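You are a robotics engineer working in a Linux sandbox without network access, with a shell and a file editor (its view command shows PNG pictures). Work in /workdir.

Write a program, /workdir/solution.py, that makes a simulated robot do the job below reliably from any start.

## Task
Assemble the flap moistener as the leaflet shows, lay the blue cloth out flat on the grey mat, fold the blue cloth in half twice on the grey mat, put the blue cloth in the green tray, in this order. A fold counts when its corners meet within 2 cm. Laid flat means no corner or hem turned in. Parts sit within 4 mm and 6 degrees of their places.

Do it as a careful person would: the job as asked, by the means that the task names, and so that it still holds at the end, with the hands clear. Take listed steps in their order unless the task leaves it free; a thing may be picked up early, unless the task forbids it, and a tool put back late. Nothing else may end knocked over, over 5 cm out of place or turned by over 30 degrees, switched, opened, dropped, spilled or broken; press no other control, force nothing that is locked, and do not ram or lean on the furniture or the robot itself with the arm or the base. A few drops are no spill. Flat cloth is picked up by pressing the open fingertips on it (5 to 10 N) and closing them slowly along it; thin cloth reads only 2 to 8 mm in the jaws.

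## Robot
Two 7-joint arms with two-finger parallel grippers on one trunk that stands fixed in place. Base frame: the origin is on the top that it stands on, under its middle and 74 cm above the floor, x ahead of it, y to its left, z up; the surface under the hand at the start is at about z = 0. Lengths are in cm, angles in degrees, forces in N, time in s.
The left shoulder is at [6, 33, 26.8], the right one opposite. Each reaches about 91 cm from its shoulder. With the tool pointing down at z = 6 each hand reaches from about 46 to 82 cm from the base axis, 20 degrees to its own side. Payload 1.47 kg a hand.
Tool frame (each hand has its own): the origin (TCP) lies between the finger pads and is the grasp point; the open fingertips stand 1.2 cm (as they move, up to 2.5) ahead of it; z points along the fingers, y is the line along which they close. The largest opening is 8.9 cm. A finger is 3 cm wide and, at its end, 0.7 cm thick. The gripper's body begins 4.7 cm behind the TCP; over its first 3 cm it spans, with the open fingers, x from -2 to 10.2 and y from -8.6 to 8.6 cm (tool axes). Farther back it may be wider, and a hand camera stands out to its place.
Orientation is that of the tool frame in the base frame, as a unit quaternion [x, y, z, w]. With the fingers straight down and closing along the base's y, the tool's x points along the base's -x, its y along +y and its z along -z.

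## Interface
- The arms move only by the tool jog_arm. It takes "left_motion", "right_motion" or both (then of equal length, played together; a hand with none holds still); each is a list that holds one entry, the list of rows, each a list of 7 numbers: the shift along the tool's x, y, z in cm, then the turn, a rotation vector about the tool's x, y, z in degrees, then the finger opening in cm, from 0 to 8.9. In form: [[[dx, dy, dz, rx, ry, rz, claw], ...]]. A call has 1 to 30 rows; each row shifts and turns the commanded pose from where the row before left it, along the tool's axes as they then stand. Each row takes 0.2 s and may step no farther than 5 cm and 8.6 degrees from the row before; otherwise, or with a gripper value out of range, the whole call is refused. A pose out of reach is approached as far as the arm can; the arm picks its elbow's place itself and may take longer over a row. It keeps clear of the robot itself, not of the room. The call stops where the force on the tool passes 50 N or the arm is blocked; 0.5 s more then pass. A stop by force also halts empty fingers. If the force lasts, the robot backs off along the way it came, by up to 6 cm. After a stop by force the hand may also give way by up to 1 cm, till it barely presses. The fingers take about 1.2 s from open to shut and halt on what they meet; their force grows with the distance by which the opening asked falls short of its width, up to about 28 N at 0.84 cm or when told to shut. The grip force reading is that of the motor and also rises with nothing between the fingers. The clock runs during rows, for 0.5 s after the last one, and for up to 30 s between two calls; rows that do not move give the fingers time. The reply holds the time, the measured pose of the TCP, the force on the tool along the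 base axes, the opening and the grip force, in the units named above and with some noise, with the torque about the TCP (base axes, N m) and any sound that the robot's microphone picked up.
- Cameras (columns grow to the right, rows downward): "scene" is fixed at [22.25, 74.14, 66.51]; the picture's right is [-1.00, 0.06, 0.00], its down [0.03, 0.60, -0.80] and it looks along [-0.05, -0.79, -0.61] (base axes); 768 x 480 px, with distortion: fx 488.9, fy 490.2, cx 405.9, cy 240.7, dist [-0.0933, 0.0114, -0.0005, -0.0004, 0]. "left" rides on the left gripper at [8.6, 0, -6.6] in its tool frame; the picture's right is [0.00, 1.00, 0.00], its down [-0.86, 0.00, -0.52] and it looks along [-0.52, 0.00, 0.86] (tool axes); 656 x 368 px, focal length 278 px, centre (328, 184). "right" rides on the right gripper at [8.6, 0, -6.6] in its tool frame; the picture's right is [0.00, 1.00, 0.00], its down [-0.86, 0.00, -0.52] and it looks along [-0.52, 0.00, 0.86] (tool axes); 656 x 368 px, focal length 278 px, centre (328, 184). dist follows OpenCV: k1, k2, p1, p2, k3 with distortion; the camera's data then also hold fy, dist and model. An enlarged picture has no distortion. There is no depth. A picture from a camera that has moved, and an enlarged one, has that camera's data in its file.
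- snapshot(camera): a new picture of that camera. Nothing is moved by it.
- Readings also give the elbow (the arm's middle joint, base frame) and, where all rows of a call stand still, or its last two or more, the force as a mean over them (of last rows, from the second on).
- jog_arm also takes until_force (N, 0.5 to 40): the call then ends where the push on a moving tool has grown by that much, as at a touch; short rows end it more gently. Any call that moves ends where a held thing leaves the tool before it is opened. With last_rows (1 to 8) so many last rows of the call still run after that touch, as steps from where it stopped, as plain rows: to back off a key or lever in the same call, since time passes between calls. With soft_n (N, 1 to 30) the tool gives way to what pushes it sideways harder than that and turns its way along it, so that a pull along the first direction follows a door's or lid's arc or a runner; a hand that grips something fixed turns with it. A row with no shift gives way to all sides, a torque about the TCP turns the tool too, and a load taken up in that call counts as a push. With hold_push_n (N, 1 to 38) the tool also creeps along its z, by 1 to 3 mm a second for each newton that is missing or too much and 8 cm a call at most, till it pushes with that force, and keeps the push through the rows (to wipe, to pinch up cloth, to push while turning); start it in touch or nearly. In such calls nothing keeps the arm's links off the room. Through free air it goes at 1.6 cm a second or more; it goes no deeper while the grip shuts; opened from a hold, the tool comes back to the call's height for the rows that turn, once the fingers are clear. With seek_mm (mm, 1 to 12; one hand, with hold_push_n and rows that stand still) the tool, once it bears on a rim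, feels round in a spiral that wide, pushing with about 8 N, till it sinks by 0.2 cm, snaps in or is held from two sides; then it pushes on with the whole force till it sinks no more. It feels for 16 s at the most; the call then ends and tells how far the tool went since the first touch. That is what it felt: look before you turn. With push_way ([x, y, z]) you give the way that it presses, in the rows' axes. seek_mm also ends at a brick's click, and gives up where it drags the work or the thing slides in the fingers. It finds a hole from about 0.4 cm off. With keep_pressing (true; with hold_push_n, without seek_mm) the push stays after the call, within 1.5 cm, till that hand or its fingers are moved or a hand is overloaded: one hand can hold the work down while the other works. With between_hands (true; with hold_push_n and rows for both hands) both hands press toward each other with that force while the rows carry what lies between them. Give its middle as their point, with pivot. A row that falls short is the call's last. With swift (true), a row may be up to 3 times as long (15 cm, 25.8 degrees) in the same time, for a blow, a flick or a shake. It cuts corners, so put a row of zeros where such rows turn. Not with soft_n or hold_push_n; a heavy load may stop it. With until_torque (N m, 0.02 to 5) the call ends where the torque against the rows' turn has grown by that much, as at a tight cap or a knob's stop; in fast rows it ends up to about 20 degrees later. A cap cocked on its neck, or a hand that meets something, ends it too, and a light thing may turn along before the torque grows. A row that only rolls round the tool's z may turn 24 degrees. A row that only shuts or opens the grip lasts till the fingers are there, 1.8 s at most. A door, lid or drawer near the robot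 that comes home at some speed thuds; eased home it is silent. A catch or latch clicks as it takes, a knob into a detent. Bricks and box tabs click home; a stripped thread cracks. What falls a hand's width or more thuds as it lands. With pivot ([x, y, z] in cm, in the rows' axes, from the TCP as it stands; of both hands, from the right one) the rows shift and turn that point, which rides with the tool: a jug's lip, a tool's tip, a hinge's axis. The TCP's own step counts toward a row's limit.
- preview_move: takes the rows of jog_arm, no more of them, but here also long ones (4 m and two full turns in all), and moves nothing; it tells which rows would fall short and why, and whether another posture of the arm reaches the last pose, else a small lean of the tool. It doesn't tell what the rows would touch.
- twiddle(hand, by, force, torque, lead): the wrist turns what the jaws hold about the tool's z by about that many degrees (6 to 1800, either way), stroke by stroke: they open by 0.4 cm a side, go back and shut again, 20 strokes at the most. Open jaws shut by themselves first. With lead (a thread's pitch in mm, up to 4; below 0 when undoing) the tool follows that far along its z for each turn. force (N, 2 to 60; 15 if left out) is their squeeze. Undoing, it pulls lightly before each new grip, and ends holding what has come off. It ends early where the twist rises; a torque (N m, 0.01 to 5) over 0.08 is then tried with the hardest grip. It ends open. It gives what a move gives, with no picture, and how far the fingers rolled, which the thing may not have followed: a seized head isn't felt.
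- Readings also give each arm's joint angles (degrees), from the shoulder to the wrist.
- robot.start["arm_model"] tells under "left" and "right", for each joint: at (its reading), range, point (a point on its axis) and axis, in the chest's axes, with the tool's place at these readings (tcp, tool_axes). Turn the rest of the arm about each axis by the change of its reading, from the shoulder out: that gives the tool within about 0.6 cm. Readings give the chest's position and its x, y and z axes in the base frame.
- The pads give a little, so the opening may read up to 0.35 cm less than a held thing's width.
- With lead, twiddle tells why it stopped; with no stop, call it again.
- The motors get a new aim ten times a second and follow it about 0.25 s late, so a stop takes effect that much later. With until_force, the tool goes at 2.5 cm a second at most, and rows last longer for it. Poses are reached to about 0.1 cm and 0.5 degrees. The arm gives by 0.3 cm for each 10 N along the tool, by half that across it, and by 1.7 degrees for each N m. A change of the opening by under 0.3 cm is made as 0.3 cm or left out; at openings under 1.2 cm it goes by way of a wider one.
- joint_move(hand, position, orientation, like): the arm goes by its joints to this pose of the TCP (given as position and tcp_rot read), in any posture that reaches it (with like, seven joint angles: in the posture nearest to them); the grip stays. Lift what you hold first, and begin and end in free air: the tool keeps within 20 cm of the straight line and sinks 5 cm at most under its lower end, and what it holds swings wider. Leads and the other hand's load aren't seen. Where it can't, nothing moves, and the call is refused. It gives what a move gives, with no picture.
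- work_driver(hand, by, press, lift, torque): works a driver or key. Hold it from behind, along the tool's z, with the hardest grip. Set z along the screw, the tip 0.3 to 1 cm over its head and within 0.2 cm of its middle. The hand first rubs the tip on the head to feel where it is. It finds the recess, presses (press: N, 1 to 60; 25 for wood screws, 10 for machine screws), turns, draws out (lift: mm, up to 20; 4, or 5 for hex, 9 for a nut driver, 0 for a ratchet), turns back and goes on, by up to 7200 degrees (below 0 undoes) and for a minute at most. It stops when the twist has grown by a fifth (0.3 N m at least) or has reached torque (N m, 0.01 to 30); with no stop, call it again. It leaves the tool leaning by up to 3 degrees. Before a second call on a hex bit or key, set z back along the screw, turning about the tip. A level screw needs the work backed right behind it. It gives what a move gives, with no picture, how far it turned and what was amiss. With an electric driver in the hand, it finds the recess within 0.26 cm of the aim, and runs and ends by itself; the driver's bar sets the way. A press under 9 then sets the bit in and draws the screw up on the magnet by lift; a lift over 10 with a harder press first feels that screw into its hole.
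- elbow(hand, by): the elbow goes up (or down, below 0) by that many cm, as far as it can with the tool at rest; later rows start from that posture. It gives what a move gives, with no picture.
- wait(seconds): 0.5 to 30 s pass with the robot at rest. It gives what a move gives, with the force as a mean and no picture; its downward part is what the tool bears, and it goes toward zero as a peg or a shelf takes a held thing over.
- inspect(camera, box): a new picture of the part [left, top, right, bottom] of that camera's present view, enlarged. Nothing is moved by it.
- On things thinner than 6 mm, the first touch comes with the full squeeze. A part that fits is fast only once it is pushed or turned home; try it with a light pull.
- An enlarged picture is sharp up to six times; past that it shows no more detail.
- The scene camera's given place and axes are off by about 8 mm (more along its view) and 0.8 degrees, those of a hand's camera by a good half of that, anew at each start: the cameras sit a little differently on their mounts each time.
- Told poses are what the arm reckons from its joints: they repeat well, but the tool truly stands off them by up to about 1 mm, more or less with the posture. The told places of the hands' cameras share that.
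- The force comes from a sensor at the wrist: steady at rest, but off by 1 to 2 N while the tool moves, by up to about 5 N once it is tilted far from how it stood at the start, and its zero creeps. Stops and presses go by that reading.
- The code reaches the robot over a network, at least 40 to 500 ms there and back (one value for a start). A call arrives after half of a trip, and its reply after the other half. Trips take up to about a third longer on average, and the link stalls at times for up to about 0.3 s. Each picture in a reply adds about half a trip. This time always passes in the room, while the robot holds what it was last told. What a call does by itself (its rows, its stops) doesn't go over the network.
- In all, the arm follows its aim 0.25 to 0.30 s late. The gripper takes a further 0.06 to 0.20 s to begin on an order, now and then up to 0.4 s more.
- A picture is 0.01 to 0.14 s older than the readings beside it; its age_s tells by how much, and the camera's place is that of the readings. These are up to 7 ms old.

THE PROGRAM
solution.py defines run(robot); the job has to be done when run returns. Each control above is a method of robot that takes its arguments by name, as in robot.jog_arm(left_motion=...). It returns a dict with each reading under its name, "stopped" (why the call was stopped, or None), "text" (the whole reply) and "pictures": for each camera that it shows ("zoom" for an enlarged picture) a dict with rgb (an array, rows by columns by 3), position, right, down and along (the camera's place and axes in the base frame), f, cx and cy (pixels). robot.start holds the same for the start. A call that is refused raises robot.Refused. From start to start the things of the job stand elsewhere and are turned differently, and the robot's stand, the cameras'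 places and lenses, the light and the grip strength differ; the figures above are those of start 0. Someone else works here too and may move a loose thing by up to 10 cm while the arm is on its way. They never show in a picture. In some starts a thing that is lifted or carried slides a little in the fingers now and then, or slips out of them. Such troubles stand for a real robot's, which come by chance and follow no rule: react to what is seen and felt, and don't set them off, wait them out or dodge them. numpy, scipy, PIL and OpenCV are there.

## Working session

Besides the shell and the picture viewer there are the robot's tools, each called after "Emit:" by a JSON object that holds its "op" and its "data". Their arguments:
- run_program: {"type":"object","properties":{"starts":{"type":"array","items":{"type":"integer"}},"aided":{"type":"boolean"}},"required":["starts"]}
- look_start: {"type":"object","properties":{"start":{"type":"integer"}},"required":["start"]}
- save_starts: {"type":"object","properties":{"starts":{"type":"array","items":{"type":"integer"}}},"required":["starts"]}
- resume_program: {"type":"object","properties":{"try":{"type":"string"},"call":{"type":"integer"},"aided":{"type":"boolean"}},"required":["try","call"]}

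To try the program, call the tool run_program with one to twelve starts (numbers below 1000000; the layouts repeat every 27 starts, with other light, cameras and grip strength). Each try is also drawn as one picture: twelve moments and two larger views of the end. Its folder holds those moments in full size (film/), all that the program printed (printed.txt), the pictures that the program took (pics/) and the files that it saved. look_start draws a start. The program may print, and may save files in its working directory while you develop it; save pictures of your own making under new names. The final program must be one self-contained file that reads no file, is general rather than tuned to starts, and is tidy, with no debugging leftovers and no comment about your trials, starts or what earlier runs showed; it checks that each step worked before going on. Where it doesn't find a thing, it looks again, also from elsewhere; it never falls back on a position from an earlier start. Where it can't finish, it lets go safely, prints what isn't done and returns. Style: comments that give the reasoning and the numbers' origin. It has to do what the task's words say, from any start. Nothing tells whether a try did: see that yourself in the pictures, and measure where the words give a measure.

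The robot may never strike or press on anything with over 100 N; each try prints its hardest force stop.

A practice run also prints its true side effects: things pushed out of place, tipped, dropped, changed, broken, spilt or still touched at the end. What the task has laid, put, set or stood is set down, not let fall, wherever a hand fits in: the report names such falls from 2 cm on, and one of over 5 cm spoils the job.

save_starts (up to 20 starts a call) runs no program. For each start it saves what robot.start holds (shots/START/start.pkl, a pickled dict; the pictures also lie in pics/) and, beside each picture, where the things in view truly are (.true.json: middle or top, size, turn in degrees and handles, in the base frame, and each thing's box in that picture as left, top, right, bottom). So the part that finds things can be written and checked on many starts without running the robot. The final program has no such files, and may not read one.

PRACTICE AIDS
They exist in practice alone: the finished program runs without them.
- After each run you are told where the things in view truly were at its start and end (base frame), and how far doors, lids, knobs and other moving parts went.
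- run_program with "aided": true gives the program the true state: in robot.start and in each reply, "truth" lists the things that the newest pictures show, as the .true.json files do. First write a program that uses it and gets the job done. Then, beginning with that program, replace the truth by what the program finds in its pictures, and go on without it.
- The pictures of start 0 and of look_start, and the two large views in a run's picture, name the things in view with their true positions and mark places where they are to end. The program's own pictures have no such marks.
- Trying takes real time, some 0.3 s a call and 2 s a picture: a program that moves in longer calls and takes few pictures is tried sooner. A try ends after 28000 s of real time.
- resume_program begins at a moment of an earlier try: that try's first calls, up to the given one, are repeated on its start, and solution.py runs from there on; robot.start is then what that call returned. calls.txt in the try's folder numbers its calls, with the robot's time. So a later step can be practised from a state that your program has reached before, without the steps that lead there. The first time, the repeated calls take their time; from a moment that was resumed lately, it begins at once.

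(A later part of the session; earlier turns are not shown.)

```bash
cd /workdir/dev; cat cl.py; python3 cl.py 096_start2 096_start13 096_start20 096_start26
```

```text
import sys,re
for r in sys.argv[1:]:
    print('\n==',r); on=False
    for l in open(f'/workdir/runs/{r}/log.txt'):
        on|='CLOTH BEGINS' in l
        if not on or ' release ' in l: continue
        l=re.sub(r' +',' ',l.rstrip())
        if 'look truth' in l: tr=l.split(']] ')[1].split()[0]; continue
        if 'still_there True' in l or 'left_behind' in l and ' 0.00' in l or ' stretch ' in l and 0: continue
        l=re.sub(r" pinch (.*)",lambda m:" p "+m[1],l); l=re.sub(r"cure \[(.*?)\] cut (\S+) try (\d+) (\w)\w+",r"c\3:\2\4",l); l=l.replace("the cloth ","");         l=re.sub(r'(stretch \S+) .*',r'\1',l); l=re.sub(r'stroke \[.*\] \S+ (\w)\w+',r's\1',l); l=re.sub(r'spread (\d+) (\w)\w+ (\w)\w+.*',r'spread\1\2\3',l); l=l.replace('; looking again','').replace('PRINT cloth: ','!').replace('array','')
        m=re.search(r' pinched (\w)\w+ \+(\S+) .* o (\S+) f',l)
        if m:
            if float(m[3])<0.15 or m[2]!='0.0': print(' | p',m[1],m[2],m[3],end='')
            continue
        l=re.sub(r' hems \[.*','',l); l=re.sub(r'(\.\d)\d+',r'\1',l) if 'look area' not in l else l[:l.index(' long')]+re.sub(r'(\.\d)\d+',r'\1',l[l.index(' long'):])+' T'+tr
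        if 'look area' in l and float(l.split()[3])<0.85 and abs(float(l.split()[3])-0.5)>0.04 and abs(float(l.split()[3])-0.26)>0.025: l=l[:l.index(' sides')]
        l=l.replace('look area ','A').replace('[ ','[').replace(' ]',']')[:130]; print(('\n'+l) if ' A' in l[:6] and l[0].isdigit() else ' | '+re.sub(r'^\d+ ','',l).strip(),end='')

== 096_start2
 | CLOTH BEGINS 199.1
130 A0.26 long 21 sides [17.1 14.9 10.3 25.5] cut [8.2 0.4 0.4 0.3] over -0.7 T0.26 | p r 0.2 | trail
143 A0.42 long 35 | p l 0.2 r 0.4 | stretch 31.8 | spread38FT
160 A0.52 long 33 sides [29.1 23.0 18.4 29.7] cut [0.4 4.4 -0.2 5.0] over 12.1 T0.52 | p l 0.3 r 0.4 | stretch 30.2 | spread28FT
177 A0.68 long 32 | p l 0.3 r 0.2 | stretch 23.2 | spread28FT
199 A0.76 long 37 | p l 0.4 r 0.2 | stretch 26.6 | spread28FT
219 A0.87 long 38 sides [29.1 27.0 24.1 29.4] cut [3.2 3.8 2.8 0.9] over 15.1 T0.87 | spread28FF | p l 0.2 | trail
231 A0.40 long 36 | p l 0.2 r 0.2 | stretch 36.9 | spread38FT
252 A0.48 long 39 sides [23.0 8.3 21.2 39.9] cut [0.9 -1.1 0.9 0.5] over 6.0 T0.48 | p l 0.2 r 0.4 | stretch 22.7 | spread28FT
273 A0.96 long 40 sides [28.1 27.0 28.4 28.9] cut [2.9 0.3 2. 0.7] over 9.2 T0.95 | ## flat 1:up 3.0/3.4/1.8 3:pleat 2.0/2.1/0.9 | cure [26. 15.] cut 3.0 True | cure [55. 41.] cut 2.0 True
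287 A0.99 long 40 sides [28.3 27.8 28.5 28.7] cut [0.4 0.4 1.2 0.7] over 10.7 T0.98 | ## flat 3:pleat 1.2/1.5/0.9 | cure [56. 42.] cut 1.2 True
296 A0.99 long 41 sides [28.4 27.8 28.4 28.8] cut [0.5 0.4 0.4 0.6] over 10.7 T0.98 | ## flat | plan_next 1.6 (9s) | slide [41. 29.] -> [30. 30.] by 3
305 A1.00 long 41 sides [28.4 28.1 28.7 28.6] cut [0.4 0.4 0.5 0.6] over -0.2 T0.98 | ## flat | plan_next 1.6 | p l 0.2 r 0.2 | halve bed [34. 22.] 0
321 A0.51 long 32 sides [14.4 28.6 14.4 28.6] cut [0.8 0.2 0.2 0.9] over -3.6 T0.51 | ## folds 1 carried 0 ways [180] misfit 0.3 D 2.1 (xy 0.5) 1.3 (xy 1.0) | plan_next 0.2 | slide [34. 22.] -> [32. 22.] by 2
328 A0.52 long 32 sides [14.5 28.4 14.6 29.0] cut [0.8 0.2 0.1 1.1] over -5.4 T0.52 | ## folds 1 carried 0 ways [180] misfit 0.7 D 2.1 (xy 0.6) 1.4 (xy 1.1) | plan_next -0.5 | slide [33. 22.] -> [32. 22.] by 0
335 A0.52 long 32 sides [14.6 28.6 14.5 29.0] cut [0.8 0.2 0.1 0.9] over -5.5 T0.52 | ## folds 1 carried 0 ways [180] misfit 0.6 D 2.1 (xy 0.6) 1.3 (xy 1.0) | plan_next -0.4 | p l 0.2 r 0.3 | left_behind False z [2.1 6. 5.3 0.1] | take_up 0.2 0.3 | fold toward 89 lean [([31., -28.]), ([-0., -0.])]
353 A0.24 long 20 sides [13.4 15.0 12.6 15.4] cut [1.4 0.8 0.5 0.4] over -5.9 T0.25 | ## folds 2 carried 0 ways [179, 89] misfit 1.6 D 4.3 xy 3.5 | stroke K True
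363 A0.27 long 19 sides [14.0 14.5 15.0 16.3] cut [1.5 0.2 0.4 2.7] over -6.0 T0.27 | ## folds 2 carried 0 ways [-178, 89] misfit 2.2 D 3.3 xy 2.0 | p r 0.3 | !the right arm cannot reach its aim | raise_elbow right q [91. 17. -40. 110. 13. 57. 11.]
382 A0.43 long 29 | p l 0.3 | trail
395 A0.35 long 30 | p l 0.3 | trail
408 A0.40 long 32 | p l 0.2 r 0.2 | stretch 30.5 | spread38FT
426 A0.44 long 34 | p l 0.1 r 0.2 | !stopped in row 6 (left hand): the held thing left the tool; the commanded pose is now the measured one
445 A0.34 long 35 | p l 0.2 r 0.3 | !the left arm cannot reach its aim | raise_elbow left q [123. -15. -135. 118. -14. 52. -5.]
477 A0.21 long 23 | p l 0.3 | trail
490 A0.28 long 23 sides [15.7 10.1 18.4 23.5] cut [4.5 1.1 -0.3 3.0] over 2.6 T0.28 | p r 0.2 | !the right arm cannot reach its aim
515 A0.27 long 24 sides [7.1 19.9 13.4 24.6] cut [0.5 1.2 2.1 0.9] over -2.8 T0.28 | p l 0.2 | trail
527 A0.42 long 33 | p l 0.3 r 0.3 | stretch 31.1 | spread38FT
545 A0.42 long 35 | p l 0.2 r 0.9 | stretch 27.2 | spread28FT
563 A0.90 long 39 sides [28.3 25.4 27.0 27.8] cut [1.7 0.7 0.9 0.5] over 10.8 T0.89 | ## flat 1:up 1.7/2.3/1.7 | p l 0.2 r 0.2 | stretch 21.4 | spread28TT
587 A0.78 long 36 | p l 0.2 r 0.2 | stretch 28.4 | spread28FT
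603 A0.97 long 40 sides [28.7 27.9 28.1 27.9] cut [1.1 0.3 2.7 0.6] over 8.6 T0.95 | ## flat 1:under 2.8/3.5/0.1 3:pleat 1.1/1.5/0.1 | cure [25. 39.] cut 1.1 True | cure [54. 13.] cut 2.8 True
618 A0.98 long 40 sides [28.6 27.8 28.2 28.1] cut [0.6 0.3 0.5 0.7] over 6.3 T0.98 | ## flat | plan_next 1.3 | slide [37. 27.] -> [30. 28.] by -2
629 A1.00 long 41 sides [28.5 28.2 28.2 28.6] cut [0.8 0.3 0.4 0.7] over -0.1 T0.99 | ## flat | plan_next 1.6 | p l 0.2 r 0.2 | halve bed [34. 22.] 0
645 A0.51 long 32 sides [14.2 28.8 14.4 28.7] cut [0.4 0.3 0.1 0.7] over -3.6 T0.5 | ## folds 1 carried 0 ways [180] misfit 0.4 D 0.5 (xy 0.4) 0.7 (xy 0.6) | plan_next 0.2 | slide [34. 22.] -> [32. 22.] by -0
652 A0.51 long 32 sides [14.5 28.3 14.4 28.9] cut [0.6 0.2 0.0 0.8] over -5.3 T0.51 | ## folds 1 carried 0 ways [180] misfit 0.6 D 0.6 (xy 0.6) 0.9 (xy 0.8) | plan_next -0.2 | p l 0.5 r 0.3 | left_behind False z [0.5 5.2 6.7 0.3] | take_up 0.4 0.3 | fold toward 89 lean [([32., -28.]), ([-0., -0.])]
672 A0.25 long 21 sides [14.4 13.8 14.4 14.4] cut [0.4 0.1 0.7 0.4] over -4.9 T0.26 | ## folds 2 carried 0 ways [-180, 89] misfit 0.4 D 2.8 xy 2.7 | stroke K True
681 A0.27 long 21 sides [14.7 14.8 15.5 14.0] cut [0.3 0.2 2.1 0.7] over -7.0 T0.27 | ## folds 2 carried 0 ways [179, 87] misfit 1.4 D 2.4 xy 2.0 | plan_next 1.1 | p r 0.4 | take_up 0.4 | carry
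696 A0.25 long 20 sides [13.7 13.2 13.8 16.5] cut [0.9 1.1 0.2 1.0] over 47.1 T0.25 | ## folds 2 carried 1 ways [177, 84] misfit 2.4 D 6.3 xy 6.1 | p r 0.4 | trail | raise_elbow right q [-104. -38. 165. 75. 10. 68. 95.]
713 A0.26 long 20 sides [15.8 13.9 13.8 15.1] cut [1.7 0.4 0.4 0.9] over 2.4 T0.26 | p l 0.2 | y", line 3328, in g | t0 = time.process_time(); r = f(self, *a, **k); m = show(self, a, r) | ~^^^^^^^^^^^^^^^ | File "solution.py", line 2792, in trail | return self.lay_trail(arm, poses[2:]) | ~~~~~~~~~~~~~~^^^^^^^^^^^^^^^^ | File "solution.py", line 2773, in lay_trail | self.release([arm], poses[-3]) | ~~~~~~~~~~~~^^^^^^^^^^^^^^^^^^ | File "solution.py", line 3360, in _release | log(SPY[0].n, 'release', *['%s %s %d %.2f' % (x.name[0], x.tips(), side_of(x.r), x.opening) for x in a[0]]); _rel(s, *a) | ~~~~^^^^^^^ | File "solution.py", line 2452, in release | rig.jog({arm: [(arm.aim_p, arm.aim_r, max(arm.claw, 3.0))] for arm in arms}) | ~~~~~~~^^^^^^^^^^^^^^^^^^^^^^^^^^^^^^^^^^^^^^^^^^^^^^^^^^^^^^^^^^^^^^^^^^^^^ | File "solution.py", line 501, in jog | reply = self.take(self.robot.jog_arm(**motions, **options)) | ~~~~~~~~~~~~~~~~~~^^^^^^^^^^^^^^^^^^^^^^ | File "solution.py", line 3295, in call | if s.n > CAP: raise RuntimeError('cap') | ^^^^^^^^^^^^^^^^^^^^^^^^^ | RuntimeError: cap | 
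== 096_start13
 | CLOTH BEGINS 210.6
121 A0.22 long 20 | p l 0.2 | trail
134 A0.53 long 37 sides [30.2 16.3 35.9 17.4] cut [1.9 2.9 5.3 5.0] over 2.5 T0.53 | p l 0.2 r 0.2 | stretch 33.1 | spread38FT
150 A0.61 long 36 | p l 0.3 r 0.2 | stretch 24.1 | spread28FT
167 A0.95 long 40 sides [28.7 28.3 26.3 28.2] cut [1.0 1.1 0.1 2.6] over 5.8 T0.94 | ## flat 1:pleat 1.2/0.9/0.6 3:under 2.7/3.6/0.1 | p l 0.2 r 0.2 | stretch 24.6 | spread28TT
185 A0.97 long 39 sides [28.4 28.5 27.9 28.2] cut [1.6 1. 1.2 2.2] over 6.1 T0.96 | ## flat 1:pleat 1.7/1.7/1.1 2:up 2.3/3.1/2.8 3:pleat 1.3/1.6/1.6 | cure [20. 18.] cut 1.7 True | cure [21. -10.] cut 1.0 True | cure [49. -9.] cut 1.3 True | cure [48. 19.] cut 2.3 True
208 A1.00 long 40 sides [28.4 28.7 27.9 28.3] cut [0.2 0.7 0.9 0.9] over 7.4 T0.99 | ## flat | cure [51. 17.] cut 1.0 True
216 A0.99 long 40 sides [28.4 28.6 27.9 28.3] cut [0.2 0.8 0.9 0.3] over 7.2 T1.0 | ## flat | plan_next 1.9 | slide [36. 3.] -> [30. 15.] by -0
224 A1.01 long 41 sides [28.9 28.1 28.6 28.5] cut [0.2 0.7 0.9 0.3] over 1.3 T0.99 | ## flat | plan_next 1.9 | slide [31. 15.] -> [30. 15.] by -4
231 A1.02 long 41 sides [28.5 28.8 28.2 28.8] cut [0.3 0.7 0.8 0.3] over 0.0 T1.0 | ## flat 3:up 0.8/1.8/1.8 | plan_next 1.9 | p l 0.2 r 0.2 | halve bed [34. 13.] 0
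247 A0.52 long 33 sides [14.6 28.8 14.4 28.6] cut [0.7 0.2 0.1 0.3] over -2.4 T0.5 | ## folds 1 carried 0 ways [180] misfit 0.4 D 0.3 (xy 0.3) 0.5 (xy 0.2) | plan_next 1.4 | p l 0.1 r 0.3 | left_behind False z [0.4 5.5 5.3 0.1] | take_up 0.1 0.3 | fold toward -92 lean [([32., 17.]), ([23., -23.])] | raise_elbow right q [20. -18. 43. 158. 18. 21. 94.]
267 A0.24 long 19 sides [15.8 11.4 14.1 15.9] cut [2.3 0.0 0.7 0.5] over -1.6 T0.25 | ## folds 2 carried 0 ways [178, -92] misfit 2.8 D 2.3 xy 2.2 | p l 0.2 | trail
278 A0.43 long 35 | p l 0.2 r 0.2 | stretch 34.6 | spread38FT
295 A0.45 long 36 | p l 0.2 r 0.4 | !the left arm cannot reach its aim
318 A0.66 long 42 | p l 0.1 r 0.2 | !stopped in row 7 (left hand): the held thing left the tool; the commanded pose is now the measured one
337 A0.42 long 38 | p l 0.2 r 0.1 | stretch 32.7 | spread38FT
356 A0.53 long 39 sides [20.1 13.3 21.4 39.7] cut [0.6 2.3 0.2 0.7] over -1.6 T0.53 | p l 0.3 r 0.2 | stretch 23.9 | spread28FT
378 A0.97 long 40 sides [28.4 28.3 27.9 28.2] cut [2.0 0.6 0.9 1.1] over 10.6 T0.96 | ## flat 0:pleat 1.1/0.7/0.2 3:up 2.1/2.7/2.0 | cure [26. 37.] cut 2.1 True | cure [56. 11.] cut 0.9 True | cure [54. 39.] cut 1.1 True
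397 A0.99 long 40 sides [28.4 28.3 27.9 28.2] cut [0.2 0.6 0.2 0.4] over 10.6 T0.97 | ## flat | plan_next 1.5 | slide [41. 24.] -> [30. 23.] by -3
407 A1.00 long 41 sides [28.1 28.7 28.2 28.7] cut [0.2 0.6 0.3 0.5] over -0.1 T0.98 | ## flat | plan_next 1.5 | p l 0.2 r 0.2 | halve bed [34. 13.] 179
423 A0.51 long 32 sides [14.5 29.4 14.3 28.1] cut [0.3 1.2 0.8 -0.1] over -1.7 T0.5 | ## folds 1 carried 0 ways [0] misfit 1.1 D 0.4 (xy 0.4) 1.4 (xy 1.3) | plan_next 0.8 | p l 0.2 r 0.2 | left_behind False z [0.2 7.1 6.1 0.1] | take_up 0.2 0.2 | fold toward 89 lean [([24., -23.]), ([12., 4.])]
443 A0.26 long 20 sides [14.2 14.5 14.4 14.5] cut [0.1 0.2 0.5 0.5] over -3.5 T0.25 | ## folds 2 carried 0 ways [-1, 89] misfit 0.3 D 2.7 xy 2.6 | stroke K True
452 A0.26 long 21 sides [14.2 14.5 14.5 14.5] cut [0.1 0.2 0.6 0.4] over -3.4 T0.26 | ## folds 2 carried 0 ways [0, 90] misfit 0.3 D 1.1 xy 0.9 | plan_next 1.9 | p r 0.4 | take_up 0.3 | carry
467 A0.24 long 20 sides [13.4 13.1 15.2 14.8] cut [0.2 0.0 0.3 2.1] over 47.9 T0.25 | ## folds 2 carried 1 ways [-1, 90] misfit 1.1 D 4.5 xy 4.5 | draw False | slide [34. -44.] -> [34. -46.] by 0
476 A0.26 long 20 sides [14.9 14. 15.6 14.0] cut [-0.0 -0.0 0.6 1.7] over 49.4 T0.26 | ## folds 2 carried 1 ways [13, 100] misfit 1.4 D 4.9 xy 4.8 | draw True
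483 A0.26 long 20 sides [14.2 13.6 15.9 15.3] cut [0.0 -0.0 0.7 1.4] over 47.9 T0.27 | ## folds 2 carried 1 ways [14, 100] misfit 1.7 D 4.5 xy 4.5 | slide [34. -43.] -> [35. -45.] by 0
492 A0.27 long 21 sides [14.8 14.2 15.7 14.5] cut [0.1 -0.0 1.1 0.7] over 48.5 T0.28 | ## folds 2 carried 1 ways [12, 99] misfit 1.5 D 5.4 xy 5.4 | plan_next 1.5 | !has been moved
505 A0.27 long 21 sides [14.7 13.8 15.8 15.1] cut [0.1 -0.0 0.5 1.2] over 48.5 T0.28 | ## folds 2 carried 1 ways [13, 102] misfit 1.7 D 5.3 xy 5.3 | plan_next 1.5 | p r 0.3 | take_up 0.3 | carry
519 A0.28 long 21 sides [14.8 17.4 17.1 12.2] cut [0.8 0.5 3.2 0.2] over 48.4 T0.29 | ## folds 2 carried 1 ways [3, 90] misfit 3.3 D 9.0 xy 8.7 | p r 0.2 | trail | raise_elbow right q [-106. -27. 173. 92. 3. 61. 106.]
543 A0.58 long 40 | raise_elbow right q [-176. 98. 160. 113. -56. 156. 90.] | p l 0.2 r 0.2 | stretch 36.7 | spread38FT | raise_elbow right q [-54. 14. 123. 140. -16. 50. 35.] | raise_elbow left q [-50. -8. 54. 137. 9. 48. 43.]
568 A0.49 long 38 sides [21.6 11.9 21.2 41.3] cut [4.0 0.6 0.7 -0.0] over 1.2 T0.48 | p l 0.2 r 0.8 | stretch 24.7 | spread28FT
587 A0.85 long 37 sides [24.0 23.5 28.9 29.6] cut [2.2 1.0 0.3 1.1] over 11.3 T0.85 | p l 0.2 r 0.2 | stretch 23.8 | spread28FT
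604 A0.98 long 40 sides [28.6 28.0 28.2 28.3] cut [1.7 0.6 1.4 1.1] over 9.3 T0.95 | ## flat 1:pleat 1.8/1.9/1.4 2:pleat 1.2/0.9/0.7 3:pleat 1.4/1.6/0.1 | cure [26. 38.] cut 1.8 True | cure [55. 11.] cut 1.4 True | cure [55. 39.] cut 1.2 True
625 A0.99 long 41 sides [28.7 28.3 28.1 28.2] cut [0.3 0.7 0.9 0.5] over 9.5 T0.97 | ## flat | plan_next 1.6 | slide [40. 25.] -> [30. 25.] by -0
634 A1.01 long 41 sides [28.5 28.7 28.3 28.6] cut [0.2 0.5 0.5 0.4] over -0.1 T0.99 | ## flat | plan_next 1.6 | p l 0.2 r 0.2 | halve bed [34. 13.] 179
650 A0.52 long 32 sides [28.3 14.6 29.4 14.3] cut [-0.0 0.1 1.1 0.4] over -2.4 T0.5 | ## folds 1 carried 0 ways [0] misfit 1.1 D 0.9 (xy 0.9) 0.9 (xy 0.7) | plan_next 0.8 | p l 0.4 r 0.4 | left_behind False z [5.9 0.8 1.4 6.] | take_up 0.3 0.1 | fold toward 91 lean [([24., -23.]), ([12., 4.])]
671 A0.27 long 21 sides [14.2 14.5 14.7 15.6] cut [0.2 0.2 0.5 1.4] over -2.3 T0.27 | ## folds 2 carried 0 ways [1, 91] misfit 1.5 D 1.8 xy 1.6 | stroke K True
680 A0.27 long 21 sides [14.3 14.5 14.6 15.5] cut [0.2 0.3 0.5 1.0] over -2.1 T0.28 | ## folds 2 carried 0 ways [9, 98] misfit 1.3 D 1.5 xy 1.4 | plan_next 1.8 | p r 0.2 | gather again 0.3 | take_up 0.3 | carry
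701 A0.24 long 20 sides [13.3 12.9 15.1 15.0] cut [0.6 -0.2 0.6 0.6] over 47.8 T0.25 | ## folds 2 carried 1 ways [1, 90] misfit 1.3 D 2.7 xy 2.5 | draw True
708 A0.25 long 21 sides [12.3 13.0 15.9 15.6] cut [0.0 -0.0 0.5 1.8] over 47.2 T0.25 | ## folds 2 carried 1 ways [10, 103] misfit 1.8 D 3.0 xy 3.0 | !has been moved
720 A0.26 long 22 sides [12.7 13.4 16.2 15.9] cut [0.2 -0.0 0.5 1.9] over 47.3 T0.25 | ion.py", line 3328, in g | t0 = time.process_time(); r = f(self, *a, **k); m = show(self, a, r) | ~^^^^^^^^^^^^^^^ | File "solution.py", line 2416, in pinch | self.planner.approach(poses) | ~~~~~~~~~~~~~~~~~~~~~^^^^^^^ | File "solution.py", line 1421, in approach | self.clear_for(order[0], poses) | ~~~~~~~~~~~~~~^^^^^^^^^^^^^^^^^ | File "solution.py", line 1412, in clear_for | rig.make_way(rig.other(arm), np.vstack( | ~~~~~~~~~~~~^^^^^^^^^^^^^^^^^^^^^^^^^^^ | [rig.bulk(arm, arm.posture(*pose[arm][:2])) for pose in poses])) | ^^^^^^^^^^^^^^^^^^^^^^^^^^^^^^^^^^^^^^^^^^^^^^^^^^^^^^^^^^^^^^^^ | File "solution.py", line 654, in make_way | return self.drive(arm, postures, (*pose, arm.claw)) | ~~~~~~~~~~^^^^^^^^^^^^^^^^^^^^^^^^^^^^^^^^^^ | File "solution.py", line 691, in drive | stopped = self.jog({arm: path}) | File "solution.py", line 501, in jog | reply = self.take(self.robot.jog_arm(**motions, **options)) | ~~~~~~~~~~~~~~~~~~^^^^^^^^^^^^^^^^^^^^^^ | File "solution.py", line 3295, in call | if s.n > CAP: raise RuntimeError('cap') | ^^^^^^^^^^^^^^^^^^^^^^^^^ | RuntimeError: cap | 
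== 096_start20
 | CLOTH BEGINS 285.0
166 A0.27 long 23 sides [14.3 21.7 12.0 14.6] cut [0.2 1.8 1.8 0.8] over -3.7 T0.27 | p l 0.2 | trail
179 A0.52 long 35 sides [38.6 18.5 21.9 16.7] cut [5.0 3.5 2.3 3.8] over 7.8 T0.51 | p l 0.2 r 0.2 | stretch 35.2 | spread38FT
196 A0.39 long 36 | p l 0.4 r 0.1 | !does not come taut
221 A0.59 long 40 | p l 0.1 r 0.2 | stretch 33.8 | spread38FT
238 A0.46 long 34 sides [25.6 13.2 26.7 31.6] cut [0.4 0.2 0.0 6.6] over 9.4 T0.46 | p l 0.4 r 0.1 | stretch 22.8 | !stopped in row 5 (right hand): the held thing left the tool; the commanded pose is now the measured one
261 A0.41 long 33 | p l 0.2 r 0.3 | stretch 30.0 | spread38FT
277 A0.55 long 34 | p l 0.2 | trail
297 A0.55 long 31 | p l 0.2 r 0.2 | stretch 28.7 | spread38FT
314 A0.44 long 34 | p l 0.3 r 0.1 | !stopped in row 25 (right hand): the held thing left the tool; the commanded pose is now the measured one
339 A0.47 long 35 sides [17.9 36.7 12.8 23.0] cut [-0.0 3.4 2. 2.7] over 8.7 T0.47 | p l 0.2 r 0.3 | stretch 29.9 | spread38FT
355 A0.44 long 35 | p l 0.2 | trail
368 A0.42 long 32 | p l 0.3 r 0.2 | stretch 28.7 | spread38FT
384 A0.59 long 34 | !the right arm has no free way to [55. 21. 12.]
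390 A0.58 long 34 | p l 0.2 r 0.1 | stretch 30.6 | spread28FT
410 A0.78 long 40 | p l 0.1 | trail
422 A0.43 long 40 | p l 0.2 r 0.1 | stretch 34.9 | spread38FT
442 A0.47 long 37 sides [7.7 27.7 42.5 18.2] cut [1.3 -2.6 5.5 1.4] over 13.7 T0.47 | p l 0.3 r 0.2 | stretch 23.5 | spread28FT
459 A0.71 long 36 | p l 0.1 r 0.3 | stretch 21.9 | spread28FT
476 A0.94 long 40 sides [28.3 28.0 27.4 28.2] cut [2.6 1.5 2.4 1.1] over 9.6 T0.92 | ## flat 0:up 1.5/2.0/1.6 1:pleat 2.5/1.9/0.1 2:pleat 1.1/0.8/0.3 3:under 2.6/3.7/0.1 | cure [25. 39.] cut 2.6 True | cure [27. 11.] cut 1.5 True | cure [55. 13.] cut 2.5 True | cure [54. 40.] cut 1.1 True
502 A0.98 long 40 sides [28.5 28.3 27.9 28.2] cut [1.8 0.5 1.5 0.3] over 9.8 T0.96 | ## flat 1:pleat 1.5/1.3/0.1 3:under 1.9/2.9/0.1 | cure [25. 39.] cut 1.9 True | cure [55. 12.] cut 1.5 True
516 A0.98 long 40 sides [28.4 28.2 28.0 28.3] cut [1.8 0.4 1.5 0.4] over 9.8 T0.96 | ## flat 1:pleat 1.6/1.4/0.1 3:under 1.9/2.9/0.1 | p l 0.2 r 0.2 | stretch 21.6 | spread28TT
537 A0.81 long 36 | p l 0.1 r 0.1 | !does not come taut
565 A0.48 long 35 sides [9.9 21.3 21.8 35.1] cut [2.6 1.7 0.5 1.4] over 4.9 T0.47 | p l 0.3 r 0.2 | stretch 33.2 | spread38FT
581 A0.51 long 34 sides [13.0 24.2 37.6 17.0] cut [1.1 -0.7 1.8 3.3] over 10.5 T0.51 | p l 0.8 r 0.1 | stretch 22.0 | spread28FT
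599 A0.95 long 38 sides [28.4 26.7 28.1 28.8] cut [2.5 1.1 1.9 1.3] over 10.2 T0.94 | ## flat 0:up 1.2/2.1/2.4 1:pleat 1.9/1.4/0.4 2:pleat 1.3/1.0/0.1 3:under 2.6/4.0/0.1 | cure [26. 14.] cut 2.6 True | cure [54. 15.] cut 1.2 True | cure [55. 42.] cut 1.9 True | cure [27. 43.] cut 1.3 True
622 A0.98 long 39 sides [28.4 28.0 28.2 28.3] cut [2.1 0.2 1.7 0.7] over 10.2 T0.97 | ## flat 1:pleat 1.7/1.2/0.1 3:under 2.2/3.9/0.1 | cure [26. 15.] cut 2.2 True | cure [55. 42.] cut 1.7 True
636 A0.98 long 39 sides [28.3 28.3 28.0 28.6] cut [1.8 0.3 1.1 0.7] over 8.5 T0.97 | ## flat 1:pleat 1.1/0.8/0.2 3:under 1.9/3.2/0.1 | cure [24. 12.] cut 1.9 True | cure [54. 40.] cut 1.1 True
649 A0.98 long 39 sides [28.2 28.3 28.0 28.5] cut [1.9 0.3 1.0 0.8] over 8.6 T0.97 | ## flat 1:pleat 1.1/0.8/0.3 3:under 1.9/3.3/0.1 | p l 0.1 r 0.2 | stretch 23.7 | spread28TT
666 A0.99 long 40 sides [28.9 28.3 27.9 28.3] cut [0.7 2.4 0.5 0.7] over 8.8 T0.97 | ## flat 3:up 2.4/4.5/1.1 | cure [25. 13.] cut 2.4 True
675 A0.99 long 40 sides [28.8 28.4 27.9 28.2] cut [0.8 1.1 0.5 0.6] over 8.9 T0.97 | ## flat 3:up 1.2/2.0/2.0 | cure [25. 13.] cut 1.2 True
684 A0.99 long 40 sides [28.6 27.9 28.0 28.8] cut [0.8 0.6 0.6 0.7] over 8.8 T0.97 | ## flat 3:up 0.9/1.6/1.9 | plan_next 1.5 | slide [40. 27.] -> [30. 28.] by -0
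696 A1.00 long 40 sides [28.7 28.1 28.0 28.9] cut [0.9 0.8 0.6 0.7] over 0.2 T0.98 | ## flat 3:up 0.9/1.6/1.9 | plan_next 1.4 | p l 0.2 r 0.2 | halve bed [28. 18.] 134
712 A0.51 long 32 sides [14.6 28.6 14.2 28.6] cut [0.0 1.0 1.0 0.0] over -1.1 T0.5 | ## folds 1 carried 0 ways [-45] misfit 0.5 D 1.3 (xy 1.2) 1.9 (xy 0.5) | plan_next -2.5 | slide [28. 18.] -> [32. 22.] by -137 | ne 3384, in _look2 | r = _l2(s, *a) | File "solution.py", line 3328, in g | t0 = time.process_time(); r = f(self, *a, **k); m = show(self, a, r) | ~^^^^^^^^^^^^^^^ | File "solution.py", line 2377, in look | views.insert(0, self.masked(self.rig.look_down( | ~~~~~~~~~~~~~~~~~~^ | area, distance, size < 30 and not views, views[0].pose()[0] if views else None))) | ^^^^^^^^^^^^^^^^^^^^^^^^^^^^^^^^^^^^^^^^^^^^^^^^^^^^^^^^^^^^^^^^^^^^^^^^^^^^^^^ | File "solution.py", line 753, in look_down | self.travel(arm, p, r, FULL_OPEN, also_clear=sight) | ~~~~~~~~~~~^^^^^^^^^^^^^^^^^^^^^^^^^^^^^^^^^^^^^^^^ | File "solution.py", line 683, in travel | self.drive(arm, postures, (p, r, claw)) | ~~~~~~~~~~^^^^^^^^^^^^^^^^^^^^^^^^^^^^^ | File "solution.py", line 691, in drive | stopped = self.jog({arm: path}) | File "solution.py", line 501, in jog | reply = self.take(self.robot.jog_arm(**motions, **options)) | ~~~~~~~~~~~~~~~~~~^^^^^^^^^^^^^^^^^^^^^^ | File "solution.py", line 3295, in call | if s.n > CAP: raise RuntimeError('cap') | ^^^^^^^^^^^^^^^^^^^^^^^^^ | RuntimeError: cap | 
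== 096_start26
 | CLOTH BEGINS 169.5
111 A0.20 long 20 | p l 0.2 | trail
122 A0.50 long 31 sides [17.6 32.0 16.6 21.5] cut [5.4 1.5 1.3 2.5] over 2.4 T0.49 | p l 0.2 r 0.2 | stretch 34.1 | spread38FT
138 A0.47 long 37 sides [30.7 20.4 21.0 27.1] cut [0.2 3.9 -0.3 1.6] over 14.8 T0.47 | p l 0.3 r 0.2 | stretch 23.6 | spread28FT
155 A0.79 long 39 | p l 0.2 r 0.2 | stretch 24.3 | spread28FT
171 A1.00 long 40 sides [28.9 28.6 28.0 28.4] cut [2.2 0.4 0.7 0.5] over 8.9 T0.97 | ## flat 3:under 2.2/3.9/0.1 | cure [25. 34.] cut 2.2 True
179 A1.00 long 40 sides [28.8 28.5 28.1 28.3] cut [1.8 0.4 0.8 0.5] over 8.9 T0.98 | ## flat 3:under 1.9/3.7/0.1 | cure [25. 34.] cut 1.9 True
187 A0.99 long 39 sides [28.9 28.5 27.8 28.2] cut [1.9 0.4 0.7 0.5] over 8.7 T0.97 | ## flat 3:under 2.0/3.8/0.1 | p l 0.2 r 0.3 | stretch 24.7 | spread28TT
206 A1.00 long 40 sides [29.0 28.4 27.8 28.8] cut [0.7 2.5 0.6 0.3] over 9.5 T0.98 | ## flat 3:up 2.5/5.0/0.6 | cure [26. 4.] cut 2.5 True
213 A1.01 long 40 sides [28.9 28.3 28.0 28.8] cut [0.7 0.6 0.7 0.4] over 9.6 T0.98 | ## flat | plan_next 1.9 | slide [40. 19.] -> [30. 19.] by -1
225 A1.03 long 41 sides [28.8 28.8 28.2 29.2] cut [0.7 0.6 0.3 0.4] over 0.0 T0.99 | ## flat | plan_next 1.9 | p l 0.2 r 0.2 | halve bed [32. 13.] 0
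240 A0.52 long 32 sides [14.4 28.9 14.5 28.6] cut [0.9 0.0 0.0 0.8] over -2.4 T0.5 | ## folds 1 carried 0 ways [180] misfit 0.5 D 1.9 (xy 1.9) 2.9 (xy 1.5) | plan_next 0.8 | p l 0.6 r 0.3 | left_behind False z [5. 0.1 0.1 2.6] | take_up 0.2 0.2 | fold toward -92 lean [([31., 28.]), ([8., -8.])]
259 A0.25 long 20 sides [14.2 14. 14.4 14.8] cut [1.0 0.0 0.2 0.3] over -2.9 T0.27 | ## folds 2 carried 0 ways [178, -92] misfit 0.6 D 14.2 xy 14.1 | stroke K True
266 A0.26 long 20 sides [14.3 14.0 14.4 14.8] cut [0.5 0.1 0.2 0.3] over -3.0 T0.27 | ## folds 2 carried 0 ways [180, -90] misfit 0.6 D 14.4 xy 14.3 | plan_next 2.0 | p r 0.6 | take_up 0.3 | carry
282 A0.27 long 22 sides [14.0 15.5 14.0 16.2] cut [0.2 0.9 0.6 0.6] over 51.0 T0.27 | ## folds 2 carried 1 ways [179, -92] misfit 2.1 D 15.8 xy 15.8 | p l 0.2 | trail
299 A0.26 long 28 sides [29.3 8.1 21.2 13.4] cut [2.6 0.1 1.5 0.9] over -1.9 T0.26 | p l 0.3 | trail
310 A0.38 long 29 | p l 0.3 | trail
321 A0.41 long 28 | p l 0.4 | trail
332 A0.39 long 31 | p l 0.7 r 0.3 | stretch 25.3 | spread38FT
350 A0.51 long 29 sides [30.5 19.4 15.6 19.6] cut [2.8 -0.0 2.7 2.9] over 2.3 T0.5 | p l 0.2 r 0.3 | stretch 24.3 | spread28FT
367 A0.81 long 37 | p l 0.2 r 0.2 | stretch 26.0 | spread28FT
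385 A0.97 long 40 sides [28.5 27.8 28.0 28.2] cut [0.6 1.6 0.5 1.1] over 10.3 T0.95 | ## flat 1:pleat 1.1/1.7/0.1 3:pleat 1.6/1.4/0.1 | cure [28. 5.] cut 1.6 True | cure [55. 34.] cut 1.1 True
398 A0.98 long 40 sides [28.1 27.7 28.2 28.2] cut [0.5 0.6 0.5 1.0] over 10.3 T0.95 | ## flat 1:pleat 1.0/1.9/0.1 | cure [54. 34.] cut 1.0 True
407 A0.98 long 40 sides [28.2 27.7 28.2 28.1] cut [0.5 0.6 0.5 1.0] over 10.2 T0.95 | ## flat 1:pleat 1.1/1.9/0.1 | plan_next 1.8 | slide [41. 20.] -> [30. 19.] by -3
415 A1.00 long 41 sides [28.4 28.4 28.9 27.9] cut [0.4 0.6 1.1 0.5] over -0.1 T0.96 | ## flat 1:under 1.1/2.4/0.1 | plan_next 1.8 (4s) | p l 0.2 r 0.2 | halve bed [32. 13.] 0
431 A0.50 long 32 sides [13.9 28.5 14.5 28.7] cut [0.5 0.0 0.0 0.4] over -2.4 T0.49 | ## folds 1 carried 0 ways [180] misfit 0.3 D 0.9 (xy 0.9) 2.2 (xy 2.0) | plan_next 0.7 | slide [32. 13.] -> [36. 13.] by 2
440 A0.51 long 32 sides [14.2 28.9 14.6 28.5] cut [0.5 0.3 0.2 0.3] over -1.7 T0.49 | ## folds 1 carried 0 ways [180] misfit 0.6 D 0.9 (xy 0.9) 2.2 (xy 1.9) | plan_next 1.4 | p l 0.0 r 0.5 | !stopped in row 4 (left hand): the held thing left the tool; the commanded pose is now the measured one
460 A0.51 long 32 sides [28.1 14.3 28.7 14.6] cut [0.6 0.3 0.6 0.6] over -1.1 T0.5 | ## folds 1 carried 0 ways [179] misfit 0.4 D 0.9 (xy 0.9) 2.0 (xy 1.9) | plan_next 0.9 | p l 0.2 r 0.7 | left_behind False z [0.1 0.9 6.5 0.2] | take_up 0.2 0.2 | fold toward -87 lean [([33., 16.]), ([23., -24.])] | raise_elbow right q [-101. 12. 151. 155. -21. 20. -67.]
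480 A0.27 long 22 sides [14.9 14.3 16.0 14.2] cut [0.7 0.6 0.2 2.1] over -1.4 T0.27 | ## folds 2 carried 0 ways [-179, -87] misfit 1.9 D 18.3 xy 18.3 | p l 0.2 | trail
491 A0.46 long 39 sides [24.6 28.2 20.9 33.2] cut [0.1 10.1 -0.3 3.1] over 4.2 T0.46 | p l 0.2 r 0.2 | stretch 38.2 | spread38FT
507 A0.51 long 40 sides [9.3 25.6 43.2 20.0] cut [0.1 -1.0 2.0 1.6] over 11.9 T0.5 | p l 0.8 r 0.2 | stretch 25.3 | spread28FT
528 A0.91 long 38 sides [25.9 25.5 28.1 28.8] cut [0.7 0.0 1.5 0.5] over 11.3 T0.89 | ## flat 3:up 1.5/2.7/0.9 | p l 0.2 r 0.2 | stretch 24.1 | spread28TT
547 A0.97 long 39 sides [27.9 28.1 28.3 28.4] cut [1.2 1.6 1.2 0.4] over 8.0 T0.95 | ## flat 1:pleat 1.3/1.5/0.1 2:up 1.7/2.3/1.4 3:pleat 1.3/1.3/0.1 | cure [24. 33.] cut 1.3 True | cure [25. 5.] cut 1.7 True | cure [53. 6.] cut 1.3 True
568 A0.99 long 40 sides [28.4 28.2 28.1 28.5] cut [0.5 0.6 0.4 0.4] over 8.1 T0.97 | ## flat | plan_next 1.8 | slide [39. 19.] -> [30. 19.] by -1
575 A1.01 long 40 sides [28.9 28.3 28.7 28.3] cut [0.6 0.4 0.1 0.5] over 0.0 T0.97 | ## flat | plan_next 1.9 (3s) | p l 0.2 r 0.2 | halve bed [32. 13.] 0
591 A0.51 long 32 sides [14.4 28.5 14.4 28.8] cut [0.6 0.0 0.1 0.7] over -2.8 T0.5 | ## folds 1 carried 0 ways [180] misfit 0.5 D 0.9 (xy 0.9) 0.7 (xy 0.4) | plan_next 0.5 | slide [32. 13.] -> [36. 11.] by 2
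600 A0.52 long 32 sides [14.5 28.9 14.5 28.9] cut [0.6 0.1 0.3 0.7] over -0.6 T0.49 | ## folds 1 carried 0 ways [180] misfit 0.5 D 0.9 (xy 0.9) 0.8 (xy 0.5) | plan_next 1.0 | p l 0.4 r 0.4 | left_behind False z [5.9 5.8 1.2 0.7] | take_up 0.2 0.3 | fold toward -91 lean [([32., 17.]), ([40., -4.])]
617 A0.26 long 21 sides [14.5 15.1 14.3 14.2] cut [0.7 0.9 0.2 0.2] over 0.2 T0.27 | ## folds 2 carried 0 ways [180, -91] misfit 0.9 D 1.3 xy 1.2 | stroke K True
624 A0.26 long 21 sides [14.5 14.9 14.4 14.3] cut [0.7 0.2 0.2 0.3] over 0.4 T0.27 | ## folds 2 carried 0 ways [-174, -83] misfit 0.8 D 1.3 xy 1.0 | plan_next 1.9 | slide [35. 4.] -> [36. 5.] by -6
633 A0.26 long 21 sides [14.6 14.7 14.3 14.4] cut [0.7 0.3 0.1 0.2] over -1.4 T0.27 | ## folds 2 carried 0 ways [180, -90] misfit 0.6 D 1.3 xy 1.0 | plan_next 1.9 | p r 0.2 | gather again 0.6 | gather again 0.4 | take_up 0.3 | carry
661 A0.28 long 21 sides [17.0 14.7 13.6 16.3] cut [2.6 0.4 0.2 0.9] over 51.5 T0.28 | ## folds 2 carried 1 ways [178, -92] misfit 2.8 D 6.7 xy 6.7 | p r 0.2 | trail | raise_elbow right q [-102. -34. 159. 83. 13. 66. 104.]
678 A0.61 long 41 | raise_elbow right q [-175. 98. 160. 114. -55. 156. 90.] | p l 0.3 r 0.2 | stretch 33.1 | spread38FT | raise_elbow right q [-16. 11. 69. 126. -13. 51. -29.]
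702 A0.61 long 36 | p l 0.2 r 0.2 | stretch 25.9 | spread28FT
720 A0.87 long 37 sides [28.4 25.3 27.9 25.2] cut [1.3 0.6 0.0 1.5] over 6.0 T0.85 | , outline) | ~~~~~~~~~~^^^^^^^^^^^^^^^^^^^^^^^ | File "solution.py", line 3328, in g | t0 = time.process_time(); r = f(self, *a, **k); m = show(self, a, r) | ~^^^^^^^^^^^^^^^ | File "solution.py", line 2416, in pinch | self.planner.approach(poses) | ~~~~~~~~~~~~~~~~~~~~~^^^^^^^ | File "solution.py", line 1423, in approach | rig.travel(arm, *hovers[arm]) | ~~~~~~~~~~^^^^^^^^^^^^^^^^^^^ | File "solution.py", line 678, in travel | self.make_way(other, np.vstack(swept + ([] if also_clear is None else [also_clear]))) | ~~~~~~~~~~~~~^^^^^^^^^^^^^^^^^^^^^^^^^^^^^^^^^^^^^^^^^^^^^^^^^^^^^^^^^^^^^^^^^^^^^^^^ | File "solution.py", line 654, in make_way | return self.drive(arm, postures, (*pose, arm.claw)) | ~~~~~~~~~~^^^^^^^^^^^^^^^^^^^^^^^^^^^^^^^^^^ | File "solution.py", line 691, in drive | stopped = self.jog({arm: path}) | File "solution.py", line 501, in jog | reply = self.take(self.robot.jog_arm(**motions, **options)) | ~~~~~~~~~~~~~~~~~~^^^^^^^^^^^^^^^^^^^^^^ | File "solution.py", line 3295, in call | if s.n > CAP: raise RuntimeError('cap') | ^^^^^^^^^^^^^^^^^^^^^^^^^ | RuntimeError: cap | 
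```

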